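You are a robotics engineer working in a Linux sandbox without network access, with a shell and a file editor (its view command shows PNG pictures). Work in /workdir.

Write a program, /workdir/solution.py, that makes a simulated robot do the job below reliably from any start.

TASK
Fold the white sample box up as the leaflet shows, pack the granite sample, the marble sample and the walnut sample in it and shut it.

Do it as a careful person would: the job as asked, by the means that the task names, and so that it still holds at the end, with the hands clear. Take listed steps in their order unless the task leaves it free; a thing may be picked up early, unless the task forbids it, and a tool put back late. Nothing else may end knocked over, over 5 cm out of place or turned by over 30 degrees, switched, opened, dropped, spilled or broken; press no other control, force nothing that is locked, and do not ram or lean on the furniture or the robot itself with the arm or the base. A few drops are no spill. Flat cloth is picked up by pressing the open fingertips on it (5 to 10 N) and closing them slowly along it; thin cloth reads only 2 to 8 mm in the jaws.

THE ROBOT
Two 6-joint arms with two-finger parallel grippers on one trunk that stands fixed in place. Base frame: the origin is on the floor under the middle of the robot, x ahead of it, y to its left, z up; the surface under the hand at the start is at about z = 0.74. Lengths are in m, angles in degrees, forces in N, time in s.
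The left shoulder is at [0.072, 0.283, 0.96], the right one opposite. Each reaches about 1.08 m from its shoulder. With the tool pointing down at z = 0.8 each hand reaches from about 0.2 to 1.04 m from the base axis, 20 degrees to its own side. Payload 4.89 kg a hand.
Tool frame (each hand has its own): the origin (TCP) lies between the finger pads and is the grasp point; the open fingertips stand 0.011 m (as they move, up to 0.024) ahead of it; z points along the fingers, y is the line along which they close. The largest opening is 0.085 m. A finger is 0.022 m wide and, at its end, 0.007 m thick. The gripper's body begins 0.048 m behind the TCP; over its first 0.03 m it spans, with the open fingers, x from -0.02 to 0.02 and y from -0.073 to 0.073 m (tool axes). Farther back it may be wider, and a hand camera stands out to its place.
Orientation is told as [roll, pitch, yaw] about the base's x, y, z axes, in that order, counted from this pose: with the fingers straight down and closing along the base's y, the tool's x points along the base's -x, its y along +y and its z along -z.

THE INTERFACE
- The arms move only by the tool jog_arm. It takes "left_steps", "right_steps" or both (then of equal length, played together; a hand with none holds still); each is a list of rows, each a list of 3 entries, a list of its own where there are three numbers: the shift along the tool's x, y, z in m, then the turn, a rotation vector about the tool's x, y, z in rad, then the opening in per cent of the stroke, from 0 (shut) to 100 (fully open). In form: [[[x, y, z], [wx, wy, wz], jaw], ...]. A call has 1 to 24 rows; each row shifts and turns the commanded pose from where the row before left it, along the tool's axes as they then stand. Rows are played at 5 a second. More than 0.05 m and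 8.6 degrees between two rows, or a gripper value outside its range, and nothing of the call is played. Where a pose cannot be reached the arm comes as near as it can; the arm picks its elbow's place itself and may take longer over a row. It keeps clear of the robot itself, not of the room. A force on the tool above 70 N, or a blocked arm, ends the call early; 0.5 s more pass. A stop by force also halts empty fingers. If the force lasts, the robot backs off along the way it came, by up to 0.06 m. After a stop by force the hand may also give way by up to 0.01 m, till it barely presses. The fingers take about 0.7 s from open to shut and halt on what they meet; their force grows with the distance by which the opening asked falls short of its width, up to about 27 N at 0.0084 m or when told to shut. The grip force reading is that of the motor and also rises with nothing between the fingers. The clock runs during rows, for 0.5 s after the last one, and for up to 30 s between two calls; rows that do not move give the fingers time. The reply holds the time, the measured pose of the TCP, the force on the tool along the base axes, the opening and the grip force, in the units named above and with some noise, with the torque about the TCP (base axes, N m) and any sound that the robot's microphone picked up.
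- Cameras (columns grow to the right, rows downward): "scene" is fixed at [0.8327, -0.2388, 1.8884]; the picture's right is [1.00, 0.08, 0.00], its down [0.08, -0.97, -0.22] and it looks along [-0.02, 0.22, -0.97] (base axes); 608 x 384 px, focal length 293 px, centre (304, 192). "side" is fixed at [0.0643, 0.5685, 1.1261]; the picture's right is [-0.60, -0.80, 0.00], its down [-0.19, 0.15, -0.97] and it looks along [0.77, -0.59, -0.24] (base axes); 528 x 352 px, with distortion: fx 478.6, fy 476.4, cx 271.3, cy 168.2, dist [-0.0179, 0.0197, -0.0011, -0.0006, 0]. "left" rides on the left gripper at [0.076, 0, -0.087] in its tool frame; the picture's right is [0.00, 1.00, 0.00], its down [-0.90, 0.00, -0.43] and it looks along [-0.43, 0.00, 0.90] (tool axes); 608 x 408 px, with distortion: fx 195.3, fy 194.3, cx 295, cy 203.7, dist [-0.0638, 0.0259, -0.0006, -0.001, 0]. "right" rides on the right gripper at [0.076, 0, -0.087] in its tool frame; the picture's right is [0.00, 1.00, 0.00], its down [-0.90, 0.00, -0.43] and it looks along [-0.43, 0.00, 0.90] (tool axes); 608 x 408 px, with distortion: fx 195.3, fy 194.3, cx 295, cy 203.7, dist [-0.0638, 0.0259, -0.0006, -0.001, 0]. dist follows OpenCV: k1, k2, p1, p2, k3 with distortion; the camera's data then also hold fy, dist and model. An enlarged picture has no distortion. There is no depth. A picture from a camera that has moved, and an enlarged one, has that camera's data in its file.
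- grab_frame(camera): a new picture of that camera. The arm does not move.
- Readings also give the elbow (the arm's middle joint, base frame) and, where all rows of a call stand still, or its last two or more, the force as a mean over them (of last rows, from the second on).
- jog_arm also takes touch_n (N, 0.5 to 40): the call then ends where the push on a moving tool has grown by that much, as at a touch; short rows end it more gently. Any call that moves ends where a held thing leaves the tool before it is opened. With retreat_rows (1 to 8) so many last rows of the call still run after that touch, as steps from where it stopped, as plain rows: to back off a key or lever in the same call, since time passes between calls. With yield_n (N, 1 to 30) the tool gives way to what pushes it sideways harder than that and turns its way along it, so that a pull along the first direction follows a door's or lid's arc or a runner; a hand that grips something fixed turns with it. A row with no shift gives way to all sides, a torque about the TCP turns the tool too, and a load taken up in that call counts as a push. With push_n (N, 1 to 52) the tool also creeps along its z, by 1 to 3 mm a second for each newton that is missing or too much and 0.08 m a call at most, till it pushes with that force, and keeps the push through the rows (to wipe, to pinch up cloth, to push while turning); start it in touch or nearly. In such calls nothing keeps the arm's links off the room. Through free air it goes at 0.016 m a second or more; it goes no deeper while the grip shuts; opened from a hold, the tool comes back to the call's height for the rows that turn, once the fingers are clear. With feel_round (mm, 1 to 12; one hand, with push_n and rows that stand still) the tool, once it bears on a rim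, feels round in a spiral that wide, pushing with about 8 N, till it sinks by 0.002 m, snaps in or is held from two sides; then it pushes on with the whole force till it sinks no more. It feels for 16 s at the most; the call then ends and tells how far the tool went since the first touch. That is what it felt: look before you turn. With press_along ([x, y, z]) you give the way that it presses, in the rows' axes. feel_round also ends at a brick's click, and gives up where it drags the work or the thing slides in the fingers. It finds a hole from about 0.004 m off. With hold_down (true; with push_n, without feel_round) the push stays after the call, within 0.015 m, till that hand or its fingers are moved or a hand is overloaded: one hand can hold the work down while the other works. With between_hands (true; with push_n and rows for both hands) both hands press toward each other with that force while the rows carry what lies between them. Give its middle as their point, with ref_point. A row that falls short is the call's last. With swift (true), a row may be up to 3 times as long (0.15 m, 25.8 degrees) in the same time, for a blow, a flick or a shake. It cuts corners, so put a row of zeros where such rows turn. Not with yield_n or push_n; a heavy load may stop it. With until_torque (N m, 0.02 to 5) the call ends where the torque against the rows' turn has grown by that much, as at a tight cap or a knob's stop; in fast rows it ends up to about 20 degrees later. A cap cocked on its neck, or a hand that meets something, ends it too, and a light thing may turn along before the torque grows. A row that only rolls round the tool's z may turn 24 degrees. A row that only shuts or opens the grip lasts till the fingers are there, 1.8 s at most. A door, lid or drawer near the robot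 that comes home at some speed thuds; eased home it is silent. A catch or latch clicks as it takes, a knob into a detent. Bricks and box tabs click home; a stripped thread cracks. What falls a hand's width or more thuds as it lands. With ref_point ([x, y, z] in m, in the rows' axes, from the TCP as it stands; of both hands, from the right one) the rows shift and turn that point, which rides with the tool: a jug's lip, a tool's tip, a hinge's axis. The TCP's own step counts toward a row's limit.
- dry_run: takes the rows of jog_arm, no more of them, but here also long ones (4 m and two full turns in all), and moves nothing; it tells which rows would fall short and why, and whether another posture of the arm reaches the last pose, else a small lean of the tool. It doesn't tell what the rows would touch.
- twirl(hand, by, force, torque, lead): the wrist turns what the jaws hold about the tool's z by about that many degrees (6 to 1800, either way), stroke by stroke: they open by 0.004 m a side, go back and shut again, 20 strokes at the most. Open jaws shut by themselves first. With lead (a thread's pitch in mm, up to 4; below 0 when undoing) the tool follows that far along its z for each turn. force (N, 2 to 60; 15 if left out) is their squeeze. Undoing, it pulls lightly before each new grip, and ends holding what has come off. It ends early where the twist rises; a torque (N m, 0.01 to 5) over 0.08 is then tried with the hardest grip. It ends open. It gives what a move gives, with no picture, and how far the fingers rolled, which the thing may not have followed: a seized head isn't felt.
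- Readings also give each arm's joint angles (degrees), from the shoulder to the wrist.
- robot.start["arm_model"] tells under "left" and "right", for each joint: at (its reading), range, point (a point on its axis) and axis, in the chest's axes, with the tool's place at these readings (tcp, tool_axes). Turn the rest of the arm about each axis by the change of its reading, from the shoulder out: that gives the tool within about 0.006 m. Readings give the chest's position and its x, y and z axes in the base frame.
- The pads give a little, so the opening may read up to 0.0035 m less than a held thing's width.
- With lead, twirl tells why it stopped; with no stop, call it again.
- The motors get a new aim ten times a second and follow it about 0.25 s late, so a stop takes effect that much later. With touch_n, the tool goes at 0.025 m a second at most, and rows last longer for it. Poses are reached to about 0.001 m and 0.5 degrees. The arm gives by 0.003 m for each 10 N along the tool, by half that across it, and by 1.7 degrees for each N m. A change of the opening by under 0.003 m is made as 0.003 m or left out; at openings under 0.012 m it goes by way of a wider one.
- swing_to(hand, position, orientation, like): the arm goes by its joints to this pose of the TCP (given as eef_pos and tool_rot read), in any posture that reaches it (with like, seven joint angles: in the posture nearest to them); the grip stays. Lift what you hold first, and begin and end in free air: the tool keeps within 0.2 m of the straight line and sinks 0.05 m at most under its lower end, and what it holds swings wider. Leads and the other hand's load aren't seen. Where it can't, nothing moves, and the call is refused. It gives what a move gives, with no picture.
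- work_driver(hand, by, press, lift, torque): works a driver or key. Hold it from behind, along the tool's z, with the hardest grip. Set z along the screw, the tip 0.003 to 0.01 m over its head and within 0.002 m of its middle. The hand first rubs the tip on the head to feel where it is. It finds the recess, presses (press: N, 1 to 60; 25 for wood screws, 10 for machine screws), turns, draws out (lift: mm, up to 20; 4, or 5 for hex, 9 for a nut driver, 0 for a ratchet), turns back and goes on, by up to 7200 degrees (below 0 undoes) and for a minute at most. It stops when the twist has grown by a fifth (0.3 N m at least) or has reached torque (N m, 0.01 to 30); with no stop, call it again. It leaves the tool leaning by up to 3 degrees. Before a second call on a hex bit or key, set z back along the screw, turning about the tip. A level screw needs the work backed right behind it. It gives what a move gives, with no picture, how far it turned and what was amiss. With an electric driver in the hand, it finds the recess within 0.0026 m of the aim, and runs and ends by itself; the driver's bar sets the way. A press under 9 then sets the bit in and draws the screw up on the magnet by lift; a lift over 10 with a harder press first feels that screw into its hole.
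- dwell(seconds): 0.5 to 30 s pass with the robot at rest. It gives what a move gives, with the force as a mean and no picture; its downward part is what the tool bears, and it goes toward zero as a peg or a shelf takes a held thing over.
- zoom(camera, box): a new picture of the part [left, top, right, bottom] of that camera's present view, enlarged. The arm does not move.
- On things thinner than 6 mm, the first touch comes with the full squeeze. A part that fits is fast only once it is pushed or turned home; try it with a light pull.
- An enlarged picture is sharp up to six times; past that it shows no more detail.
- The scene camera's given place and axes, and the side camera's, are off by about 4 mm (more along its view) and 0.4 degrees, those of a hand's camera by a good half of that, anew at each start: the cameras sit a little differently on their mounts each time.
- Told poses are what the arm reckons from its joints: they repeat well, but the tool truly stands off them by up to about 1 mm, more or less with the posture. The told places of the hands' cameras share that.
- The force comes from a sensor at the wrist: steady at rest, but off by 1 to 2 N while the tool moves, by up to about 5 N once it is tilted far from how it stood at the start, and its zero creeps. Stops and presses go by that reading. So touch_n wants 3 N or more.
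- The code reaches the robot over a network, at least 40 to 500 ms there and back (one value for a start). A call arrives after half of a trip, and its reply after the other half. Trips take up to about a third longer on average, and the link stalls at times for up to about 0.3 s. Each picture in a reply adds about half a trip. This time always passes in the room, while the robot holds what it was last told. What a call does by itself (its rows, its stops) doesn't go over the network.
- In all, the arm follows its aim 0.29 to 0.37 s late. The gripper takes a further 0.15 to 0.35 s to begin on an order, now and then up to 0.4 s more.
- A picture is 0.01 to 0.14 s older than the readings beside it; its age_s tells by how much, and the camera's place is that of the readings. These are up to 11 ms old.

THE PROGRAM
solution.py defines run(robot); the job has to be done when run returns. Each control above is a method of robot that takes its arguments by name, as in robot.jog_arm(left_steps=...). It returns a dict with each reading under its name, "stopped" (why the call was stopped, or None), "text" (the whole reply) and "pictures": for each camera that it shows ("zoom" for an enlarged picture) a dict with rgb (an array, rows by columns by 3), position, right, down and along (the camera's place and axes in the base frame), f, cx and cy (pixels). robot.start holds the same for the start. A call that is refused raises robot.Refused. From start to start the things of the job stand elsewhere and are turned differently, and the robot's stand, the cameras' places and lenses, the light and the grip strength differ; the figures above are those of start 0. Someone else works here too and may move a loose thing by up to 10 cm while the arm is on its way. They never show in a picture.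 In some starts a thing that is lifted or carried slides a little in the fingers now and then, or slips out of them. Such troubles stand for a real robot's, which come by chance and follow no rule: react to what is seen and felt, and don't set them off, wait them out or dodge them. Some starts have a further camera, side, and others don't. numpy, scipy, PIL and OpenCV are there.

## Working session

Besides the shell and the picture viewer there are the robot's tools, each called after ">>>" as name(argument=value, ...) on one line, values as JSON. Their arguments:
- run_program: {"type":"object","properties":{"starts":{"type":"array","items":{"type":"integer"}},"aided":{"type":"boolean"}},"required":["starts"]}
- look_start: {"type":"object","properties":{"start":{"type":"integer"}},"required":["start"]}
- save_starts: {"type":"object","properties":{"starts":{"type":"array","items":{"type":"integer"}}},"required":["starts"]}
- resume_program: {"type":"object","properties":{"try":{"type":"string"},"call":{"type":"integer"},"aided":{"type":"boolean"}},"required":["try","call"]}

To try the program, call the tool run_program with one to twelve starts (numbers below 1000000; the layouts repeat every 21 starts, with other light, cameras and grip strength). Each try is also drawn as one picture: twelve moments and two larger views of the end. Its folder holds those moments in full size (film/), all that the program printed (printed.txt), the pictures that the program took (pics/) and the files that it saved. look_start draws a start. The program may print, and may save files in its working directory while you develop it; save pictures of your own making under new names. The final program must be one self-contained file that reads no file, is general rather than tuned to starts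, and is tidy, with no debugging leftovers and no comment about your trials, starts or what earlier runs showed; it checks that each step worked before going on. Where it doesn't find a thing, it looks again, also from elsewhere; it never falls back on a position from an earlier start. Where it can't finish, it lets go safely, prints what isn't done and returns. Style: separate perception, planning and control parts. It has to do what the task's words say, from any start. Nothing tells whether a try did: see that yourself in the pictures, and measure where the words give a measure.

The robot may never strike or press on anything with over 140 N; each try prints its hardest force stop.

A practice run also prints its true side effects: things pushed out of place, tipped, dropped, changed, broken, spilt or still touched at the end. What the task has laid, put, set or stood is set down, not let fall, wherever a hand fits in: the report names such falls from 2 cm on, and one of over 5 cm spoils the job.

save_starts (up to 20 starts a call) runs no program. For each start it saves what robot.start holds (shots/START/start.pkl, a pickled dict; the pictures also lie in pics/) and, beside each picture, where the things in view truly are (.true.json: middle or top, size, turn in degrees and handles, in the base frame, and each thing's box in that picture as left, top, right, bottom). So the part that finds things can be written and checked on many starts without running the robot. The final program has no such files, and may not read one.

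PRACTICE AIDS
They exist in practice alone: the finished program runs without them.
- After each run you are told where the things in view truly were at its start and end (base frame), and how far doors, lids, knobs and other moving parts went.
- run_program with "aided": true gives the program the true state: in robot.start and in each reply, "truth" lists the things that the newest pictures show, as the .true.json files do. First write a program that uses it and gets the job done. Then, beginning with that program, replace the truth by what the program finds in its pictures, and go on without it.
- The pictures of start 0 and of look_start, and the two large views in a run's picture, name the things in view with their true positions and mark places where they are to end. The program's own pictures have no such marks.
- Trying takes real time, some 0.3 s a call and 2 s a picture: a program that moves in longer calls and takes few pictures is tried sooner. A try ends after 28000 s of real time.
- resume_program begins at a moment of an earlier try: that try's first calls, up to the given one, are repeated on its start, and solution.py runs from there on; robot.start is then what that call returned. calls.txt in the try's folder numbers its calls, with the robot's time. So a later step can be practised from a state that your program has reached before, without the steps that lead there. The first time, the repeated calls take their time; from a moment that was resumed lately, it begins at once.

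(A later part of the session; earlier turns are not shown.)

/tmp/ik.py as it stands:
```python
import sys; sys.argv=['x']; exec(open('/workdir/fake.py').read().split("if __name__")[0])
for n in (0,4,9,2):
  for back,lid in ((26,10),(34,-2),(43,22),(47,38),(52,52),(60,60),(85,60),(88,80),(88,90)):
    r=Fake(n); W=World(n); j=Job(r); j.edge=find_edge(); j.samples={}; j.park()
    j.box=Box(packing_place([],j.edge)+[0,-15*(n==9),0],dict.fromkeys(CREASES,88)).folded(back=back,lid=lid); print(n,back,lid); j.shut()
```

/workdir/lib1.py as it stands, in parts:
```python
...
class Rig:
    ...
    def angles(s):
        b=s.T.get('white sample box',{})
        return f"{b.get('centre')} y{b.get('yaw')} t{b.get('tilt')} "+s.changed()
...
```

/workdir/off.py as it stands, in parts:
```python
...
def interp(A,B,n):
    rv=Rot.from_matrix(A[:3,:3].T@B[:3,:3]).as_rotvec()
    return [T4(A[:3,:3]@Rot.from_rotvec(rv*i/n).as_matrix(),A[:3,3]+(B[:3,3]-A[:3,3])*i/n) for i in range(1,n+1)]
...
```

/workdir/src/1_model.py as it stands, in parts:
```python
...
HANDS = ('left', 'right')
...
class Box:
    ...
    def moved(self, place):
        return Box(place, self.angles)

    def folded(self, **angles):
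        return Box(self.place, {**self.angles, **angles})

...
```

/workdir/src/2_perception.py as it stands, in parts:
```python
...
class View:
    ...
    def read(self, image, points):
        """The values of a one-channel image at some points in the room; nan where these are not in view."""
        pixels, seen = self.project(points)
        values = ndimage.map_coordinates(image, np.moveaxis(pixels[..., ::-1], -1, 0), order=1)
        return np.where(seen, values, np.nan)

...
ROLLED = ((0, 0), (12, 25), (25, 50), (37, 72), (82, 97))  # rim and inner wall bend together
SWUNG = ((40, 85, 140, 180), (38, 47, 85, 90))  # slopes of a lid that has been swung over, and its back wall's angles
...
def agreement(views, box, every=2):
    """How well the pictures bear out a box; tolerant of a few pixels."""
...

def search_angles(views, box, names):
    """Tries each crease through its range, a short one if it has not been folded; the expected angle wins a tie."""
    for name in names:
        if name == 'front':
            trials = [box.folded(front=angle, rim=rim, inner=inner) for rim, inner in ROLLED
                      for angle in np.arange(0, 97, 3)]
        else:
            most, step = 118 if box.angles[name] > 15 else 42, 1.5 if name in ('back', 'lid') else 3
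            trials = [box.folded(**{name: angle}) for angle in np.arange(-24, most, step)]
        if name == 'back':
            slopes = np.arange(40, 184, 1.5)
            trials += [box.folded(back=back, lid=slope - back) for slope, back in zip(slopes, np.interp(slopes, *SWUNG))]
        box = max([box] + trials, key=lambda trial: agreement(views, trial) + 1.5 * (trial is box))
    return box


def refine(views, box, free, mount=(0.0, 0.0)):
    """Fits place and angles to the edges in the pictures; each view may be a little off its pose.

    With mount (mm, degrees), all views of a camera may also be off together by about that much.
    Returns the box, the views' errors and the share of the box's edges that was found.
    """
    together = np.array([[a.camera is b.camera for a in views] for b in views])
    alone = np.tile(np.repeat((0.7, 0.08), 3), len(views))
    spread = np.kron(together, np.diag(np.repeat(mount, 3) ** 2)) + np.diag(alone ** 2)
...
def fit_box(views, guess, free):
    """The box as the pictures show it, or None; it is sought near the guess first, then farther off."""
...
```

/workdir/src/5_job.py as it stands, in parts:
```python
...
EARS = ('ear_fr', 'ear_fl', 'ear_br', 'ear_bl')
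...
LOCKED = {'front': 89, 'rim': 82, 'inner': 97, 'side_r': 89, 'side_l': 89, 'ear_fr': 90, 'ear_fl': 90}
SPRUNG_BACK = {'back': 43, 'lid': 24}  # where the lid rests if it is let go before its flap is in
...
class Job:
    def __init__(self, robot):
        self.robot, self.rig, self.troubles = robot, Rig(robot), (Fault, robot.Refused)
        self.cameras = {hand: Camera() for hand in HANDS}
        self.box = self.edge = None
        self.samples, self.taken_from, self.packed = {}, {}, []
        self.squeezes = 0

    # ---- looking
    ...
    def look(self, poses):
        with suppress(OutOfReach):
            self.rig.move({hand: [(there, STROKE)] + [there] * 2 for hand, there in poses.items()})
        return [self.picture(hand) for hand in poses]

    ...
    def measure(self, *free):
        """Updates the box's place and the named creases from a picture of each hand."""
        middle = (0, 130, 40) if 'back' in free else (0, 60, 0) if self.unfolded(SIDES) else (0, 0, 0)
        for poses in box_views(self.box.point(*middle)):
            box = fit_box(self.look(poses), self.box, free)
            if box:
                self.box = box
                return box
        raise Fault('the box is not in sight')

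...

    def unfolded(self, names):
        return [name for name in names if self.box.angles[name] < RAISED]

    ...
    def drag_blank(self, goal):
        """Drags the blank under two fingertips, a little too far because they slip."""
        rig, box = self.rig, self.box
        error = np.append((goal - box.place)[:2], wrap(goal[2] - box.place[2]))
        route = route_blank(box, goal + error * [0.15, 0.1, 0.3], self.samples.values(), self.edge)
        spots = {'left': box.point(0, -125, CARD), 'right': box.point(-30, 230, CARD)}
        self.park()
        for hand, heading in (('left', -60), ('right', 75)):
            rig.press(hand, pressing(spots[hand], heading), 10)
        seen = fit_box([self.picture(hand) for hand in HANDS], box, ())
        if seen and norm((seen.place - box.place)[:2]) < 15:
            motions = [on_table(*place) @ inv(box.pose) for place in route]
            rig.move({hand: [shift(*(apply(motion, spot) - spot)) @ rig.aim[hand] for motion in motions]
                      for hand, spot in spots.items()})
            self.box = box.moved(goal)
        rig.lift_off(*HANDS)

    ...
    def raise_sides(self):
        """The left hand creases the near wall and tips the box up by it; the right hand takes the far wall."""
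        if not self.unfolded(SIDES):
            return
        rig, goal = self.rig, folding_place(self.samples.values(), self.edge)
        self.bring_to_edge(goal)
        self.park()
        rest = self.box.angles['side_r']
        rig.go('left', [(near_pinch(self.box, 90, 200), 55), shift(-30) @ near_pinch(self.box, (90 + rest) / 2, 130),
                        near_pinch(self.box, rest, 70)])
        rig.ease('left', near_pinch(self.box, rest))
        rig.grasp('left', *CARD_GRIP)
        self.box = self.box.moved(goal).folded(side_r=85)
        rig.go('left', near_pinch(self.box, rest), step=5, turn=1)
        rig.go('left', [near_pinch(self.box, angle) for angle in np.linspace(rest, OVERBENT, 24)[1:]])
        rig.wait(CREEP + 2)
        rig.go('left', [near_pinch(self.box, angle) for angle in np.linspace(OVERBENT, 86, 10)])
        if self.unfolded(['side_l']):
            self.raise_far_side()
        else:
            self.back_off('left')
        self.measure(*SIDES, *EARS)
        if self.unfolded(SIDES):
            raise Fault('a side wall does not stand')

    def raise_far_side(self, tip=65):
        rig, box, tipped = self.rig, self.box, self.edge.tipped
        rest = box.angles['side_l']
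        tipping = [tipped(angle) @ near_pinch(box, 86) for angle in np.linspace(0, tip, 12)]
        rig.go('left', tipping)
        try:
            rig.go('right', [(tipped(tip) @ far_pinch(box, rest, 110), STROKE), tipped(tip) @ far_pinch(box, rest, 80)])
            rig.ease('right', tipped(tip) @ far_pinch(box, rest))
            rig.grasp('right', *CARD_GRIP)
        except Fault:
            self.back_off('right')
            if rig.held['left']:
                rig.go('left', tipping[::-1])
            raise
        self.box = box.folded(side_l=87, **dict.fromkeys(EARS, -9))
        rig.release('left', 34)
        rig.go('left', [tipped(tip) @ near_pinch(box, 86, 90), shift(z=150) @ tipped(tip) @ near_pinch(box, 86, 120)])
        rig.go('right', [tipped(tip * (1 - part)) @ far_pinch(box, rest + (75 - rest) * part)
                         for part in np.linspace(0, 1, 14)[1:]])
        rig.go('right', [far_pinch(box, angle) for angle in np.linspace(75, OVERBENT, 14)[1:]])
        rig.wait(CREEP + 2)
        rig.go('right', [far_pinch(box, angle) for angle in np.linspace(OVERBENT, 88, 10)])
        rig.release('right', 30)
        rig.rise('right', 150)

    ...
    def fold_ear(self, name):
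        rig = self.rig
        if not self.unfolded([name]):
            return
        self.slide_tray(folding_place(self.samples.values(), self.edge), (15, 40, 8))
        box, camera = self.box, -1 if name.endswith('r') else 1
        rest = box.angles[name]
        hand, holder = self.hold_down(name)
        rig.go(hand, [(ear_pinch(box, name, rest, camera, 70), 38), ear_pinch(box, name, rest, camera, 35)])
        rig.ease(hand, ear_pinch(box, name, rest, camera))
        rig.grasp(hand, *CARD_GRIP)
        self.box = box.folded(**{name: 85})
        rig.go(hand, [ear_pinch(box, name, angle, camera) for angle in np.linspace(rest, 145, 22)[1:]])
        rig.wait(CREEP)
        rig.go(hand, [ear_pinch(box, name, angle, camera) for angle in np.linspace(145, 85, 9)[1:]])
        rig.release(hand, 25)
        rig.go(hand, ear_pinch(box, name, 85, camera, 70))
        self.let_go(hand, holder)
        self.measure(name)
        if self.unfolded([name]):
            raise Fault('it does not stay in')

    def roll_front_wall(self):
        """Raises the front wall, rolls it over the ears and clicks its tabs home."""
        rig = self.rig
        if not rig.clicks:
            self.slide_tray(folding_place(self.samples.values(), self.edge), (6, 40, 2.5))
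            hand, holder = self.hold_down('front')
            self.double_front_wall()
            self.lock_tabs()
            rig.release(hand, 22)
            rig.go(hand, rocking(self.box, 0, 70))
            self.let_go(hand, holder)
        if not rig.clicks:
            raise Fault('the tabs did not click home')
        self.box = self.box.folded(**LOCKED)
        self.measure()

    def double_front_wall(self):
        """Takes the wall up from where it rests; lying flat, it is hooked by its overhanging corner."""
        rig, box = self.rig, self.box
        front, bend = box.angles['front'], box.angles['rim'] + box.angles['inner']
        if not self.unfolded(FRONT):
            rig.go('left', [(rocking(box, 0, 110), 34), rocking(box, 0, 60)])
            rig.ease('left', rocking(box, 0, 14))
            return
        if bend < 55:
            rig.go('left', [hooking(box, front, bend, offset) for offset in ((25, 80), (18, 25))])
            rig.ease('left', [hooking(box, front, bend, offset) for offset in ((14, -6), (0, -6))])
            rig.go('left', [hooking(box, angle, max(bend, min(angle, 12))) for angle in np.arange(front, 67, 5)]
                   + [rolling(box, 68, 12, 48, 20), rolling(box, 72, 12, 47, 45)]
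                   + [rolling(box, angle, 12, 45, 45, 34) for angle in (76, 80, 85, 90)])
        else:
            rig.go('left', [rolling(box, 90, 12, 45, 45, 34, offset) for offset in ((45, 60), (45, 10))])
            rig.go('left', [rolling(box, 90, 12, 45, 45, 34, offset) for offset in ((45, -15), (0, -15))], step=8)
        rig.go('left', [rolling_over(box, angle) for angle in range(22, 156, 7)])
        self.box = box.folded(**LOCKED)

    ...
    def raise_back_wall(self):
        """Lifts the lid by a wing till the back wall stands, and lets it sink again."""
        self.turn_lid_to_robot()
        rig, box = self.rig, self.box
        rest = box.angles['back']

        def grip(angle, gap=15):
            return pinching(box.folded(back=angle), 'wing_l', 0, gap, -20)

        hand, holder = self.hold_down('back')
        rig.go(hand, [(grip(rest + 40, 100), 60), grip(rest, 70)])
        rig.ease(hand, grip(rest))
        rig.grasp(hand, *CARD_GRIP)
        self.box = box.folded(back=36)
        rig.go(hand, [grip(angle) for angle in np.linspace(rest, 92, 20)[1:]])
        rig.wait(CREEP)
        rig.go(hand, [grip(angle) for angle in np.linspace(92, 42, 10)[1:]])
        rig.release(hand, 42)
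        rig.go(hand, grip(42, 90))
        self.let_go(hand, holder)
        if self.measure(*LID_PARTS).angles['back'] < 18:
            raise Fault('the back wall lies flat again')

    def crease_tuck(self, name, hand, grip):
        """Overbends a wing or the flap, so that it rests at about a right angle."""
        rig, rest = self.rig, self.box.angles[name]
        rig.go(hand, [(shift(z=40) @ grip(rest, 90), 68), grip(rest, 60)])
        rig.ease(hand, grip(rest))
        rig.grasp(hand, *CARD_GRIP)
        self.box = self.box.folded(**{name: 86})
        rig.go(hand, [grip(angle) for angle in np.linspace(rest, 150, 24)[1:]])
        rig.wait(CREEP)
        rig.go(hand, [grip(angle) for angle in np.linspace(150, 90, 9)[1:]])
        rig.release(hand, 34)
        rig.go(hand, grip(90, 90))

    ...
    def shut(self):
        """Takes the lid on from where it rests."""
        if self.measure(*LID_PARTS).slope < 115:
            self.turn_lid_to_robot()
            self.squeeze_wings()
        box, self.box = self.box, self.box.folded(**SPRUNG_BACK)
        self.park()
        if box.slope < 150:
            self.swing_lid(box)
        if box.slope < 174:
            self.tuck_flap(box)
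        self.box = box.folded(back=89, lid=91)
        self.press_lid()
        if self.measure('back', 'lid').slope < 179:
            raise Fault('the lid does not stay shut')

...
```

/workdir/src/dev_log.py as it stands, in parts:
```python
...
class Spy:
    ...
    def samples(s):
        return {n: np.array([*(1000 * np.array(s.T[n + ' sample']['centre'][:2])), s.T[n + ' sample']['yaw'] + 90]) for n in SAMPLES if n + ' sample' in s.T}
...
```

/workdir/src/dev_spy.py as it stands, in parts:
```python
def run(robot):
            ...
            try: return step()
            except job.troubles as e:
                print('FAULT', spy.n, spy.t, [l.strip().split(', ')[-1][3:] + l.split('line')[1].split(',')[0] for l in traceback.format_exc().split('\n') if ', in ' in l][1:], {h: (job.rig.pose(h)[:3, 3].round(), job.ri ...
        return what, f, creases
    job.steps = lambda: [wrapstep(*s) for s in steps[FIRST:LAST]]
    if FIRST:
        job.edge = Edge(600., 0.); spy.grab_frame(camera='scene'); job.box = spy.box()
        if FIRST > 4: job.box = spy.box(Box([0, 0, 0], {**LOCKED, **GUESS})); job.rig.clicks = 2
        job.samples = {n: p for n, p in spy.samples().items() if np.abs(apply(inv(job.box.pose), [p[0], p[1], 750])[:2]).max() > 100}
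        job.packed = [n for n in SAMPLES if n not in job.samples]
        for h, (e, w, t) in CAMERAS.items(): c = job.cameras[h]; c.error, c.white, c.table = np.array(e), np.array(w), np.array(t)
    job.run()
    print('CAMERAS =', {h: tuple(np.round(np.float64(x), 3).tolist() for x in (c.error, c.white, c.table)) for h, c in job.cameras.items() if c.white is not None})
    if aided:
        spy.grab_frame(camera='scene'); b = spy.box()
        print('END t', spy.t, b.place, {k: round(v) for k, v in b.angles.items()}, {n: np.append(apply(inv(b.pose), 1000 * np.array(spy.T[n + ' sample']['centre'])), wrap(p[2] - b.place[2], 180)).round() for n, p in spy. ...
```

```bash
cd /workdir && python3 - <<'EOF'
def sub(f, a, b, n=1):
    s = open(f).read(); assert s.count(a) == n, (f, a, s.count(a)); open(f, 'w').write(s.replace(a, b))
J, E = 'src/5_job.py', 'src/2_perception.py'
s = open(E).read(); a, b = s.index('def search_angles'), s.index('def refine')
s = s[:a] + '''def search_angles(views, box, free):
    """Tries each free crease up to the most that it may be folded; the angle that was expected wins a tie."""
    for name, most in free.items():
        if name == 'front':
            trials = [box.folded(front=angle, rim=rim, inner=inner) for rim, inner in ROLLED
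                      for angle in np.arange(0, 97, 3)]
        else:
            step = 1.5 if name in ('back', 'lid') else 3
            trials = [box.folded(**{name: angle}) for angle in np.arange(-24, most, step)]
        if name == 'back' and box.slope > 55:
            for slope in np.arange(40, 184, 1.5):
                back = np.interp(slope, *SWUNG)
                trials.append(box.folded(back=back, lid=slope - back))
        box = max([box] + trials, key=lambda trial: agreement(views, trial) + 1.5 * (trial is box))
    return box


''' + s[b:]
open(E, 'w').write(s)
sub(J, "box = fit_box(self.look(poses), self.box, free)", "box = fit_box(self.look(poses), self.box, {name: 118 if name in self.creased else 42 for name in free})")
sub(J, "for hand in HANDS], box, ())", "for hand in HANDS], box, {})")
sub(J, "        self.squeezes = 0\n", "        self.creased, self.squeezes = set(), 0\n")
sub(J, '''    def unfolded(self, names):''', '''    def expect(self, **angles):
        """Notes where creases that are being folded should come to rest."""
        self.box = self.box.folded(**angles)
        self.creased.update(angles)

    def unfolded(self, names):''')
sub(J, "        self.box = self.box.moved(goal).folded(side_r=85)\n", "        self.box = self.box.moved(goal)\n        self.expect(side_r=85)\n")
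sub(J, "        self.box = box.folded(side_l=87, **dict.fromkeys(EARS, -9))\n", "        self.box = box.folded(**dict.fromkeys(EARS, -9))\n        self.expect(side_l=87)\n")
sub(J, "self.box = box.folded(**{name: 85})", "self.expect(**{name: 85})")
sub(J, "self.box = box.folded(back=36)", "self.expect(back=36)")
sub(J, "self.box = self.box.folded(**{name: 86})", "self.expect(**{name: 86})")
sub(J, "self.box = self.box.folded(**LOCKED)", "self.expect(**LOCKED)")
sub(J, "self.box = box.folded(**LOCKED)", "self.expect(**LOCKED)")
sub(J, "        box, self.box = self.box, self.box.folded(**SPRUNG_BACK)\n", "        box = self.box\n        self.expect(**SPRUNG_BACK)\n")
sub(J, "self.box = box.folded(back=89, lid=91)", "self.expect(back=89, lid=91)")
sub('src/dev_spy.py', "        job.samples = {n: p for n, p in spy.samples()", "        job.creased = {k for k, v in job.box.angles.items() if v > 15}\n        job.samples = {n: p for n, p in spy.samples()")
EOF
awk 'length>120{print FILENAME":"FNR": "length}' src/[1-5]_*.py; timeout 500 python3 fake.py all 0 5 2>&1 | tail; python3 /tmp/ik.py 2>&1 | grep -c BAD; ./mk.sh spy; rm -rf /tmp/src_057; cp -r src /tmp/src_057
```

```text
  route 27 clear 65 72
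  flap left (35, -1)
The samples are packed and the box is shut.
  t 911 calls 235 pics 45
start 5
  route 18 clear 92 96
  flap left (35, -1)
  slide walnut [1019.  129.  -38.] [-96.  29.   0.]
The samples are packed and the box is shut.
  t 928 calls 241 pics 46
0
```

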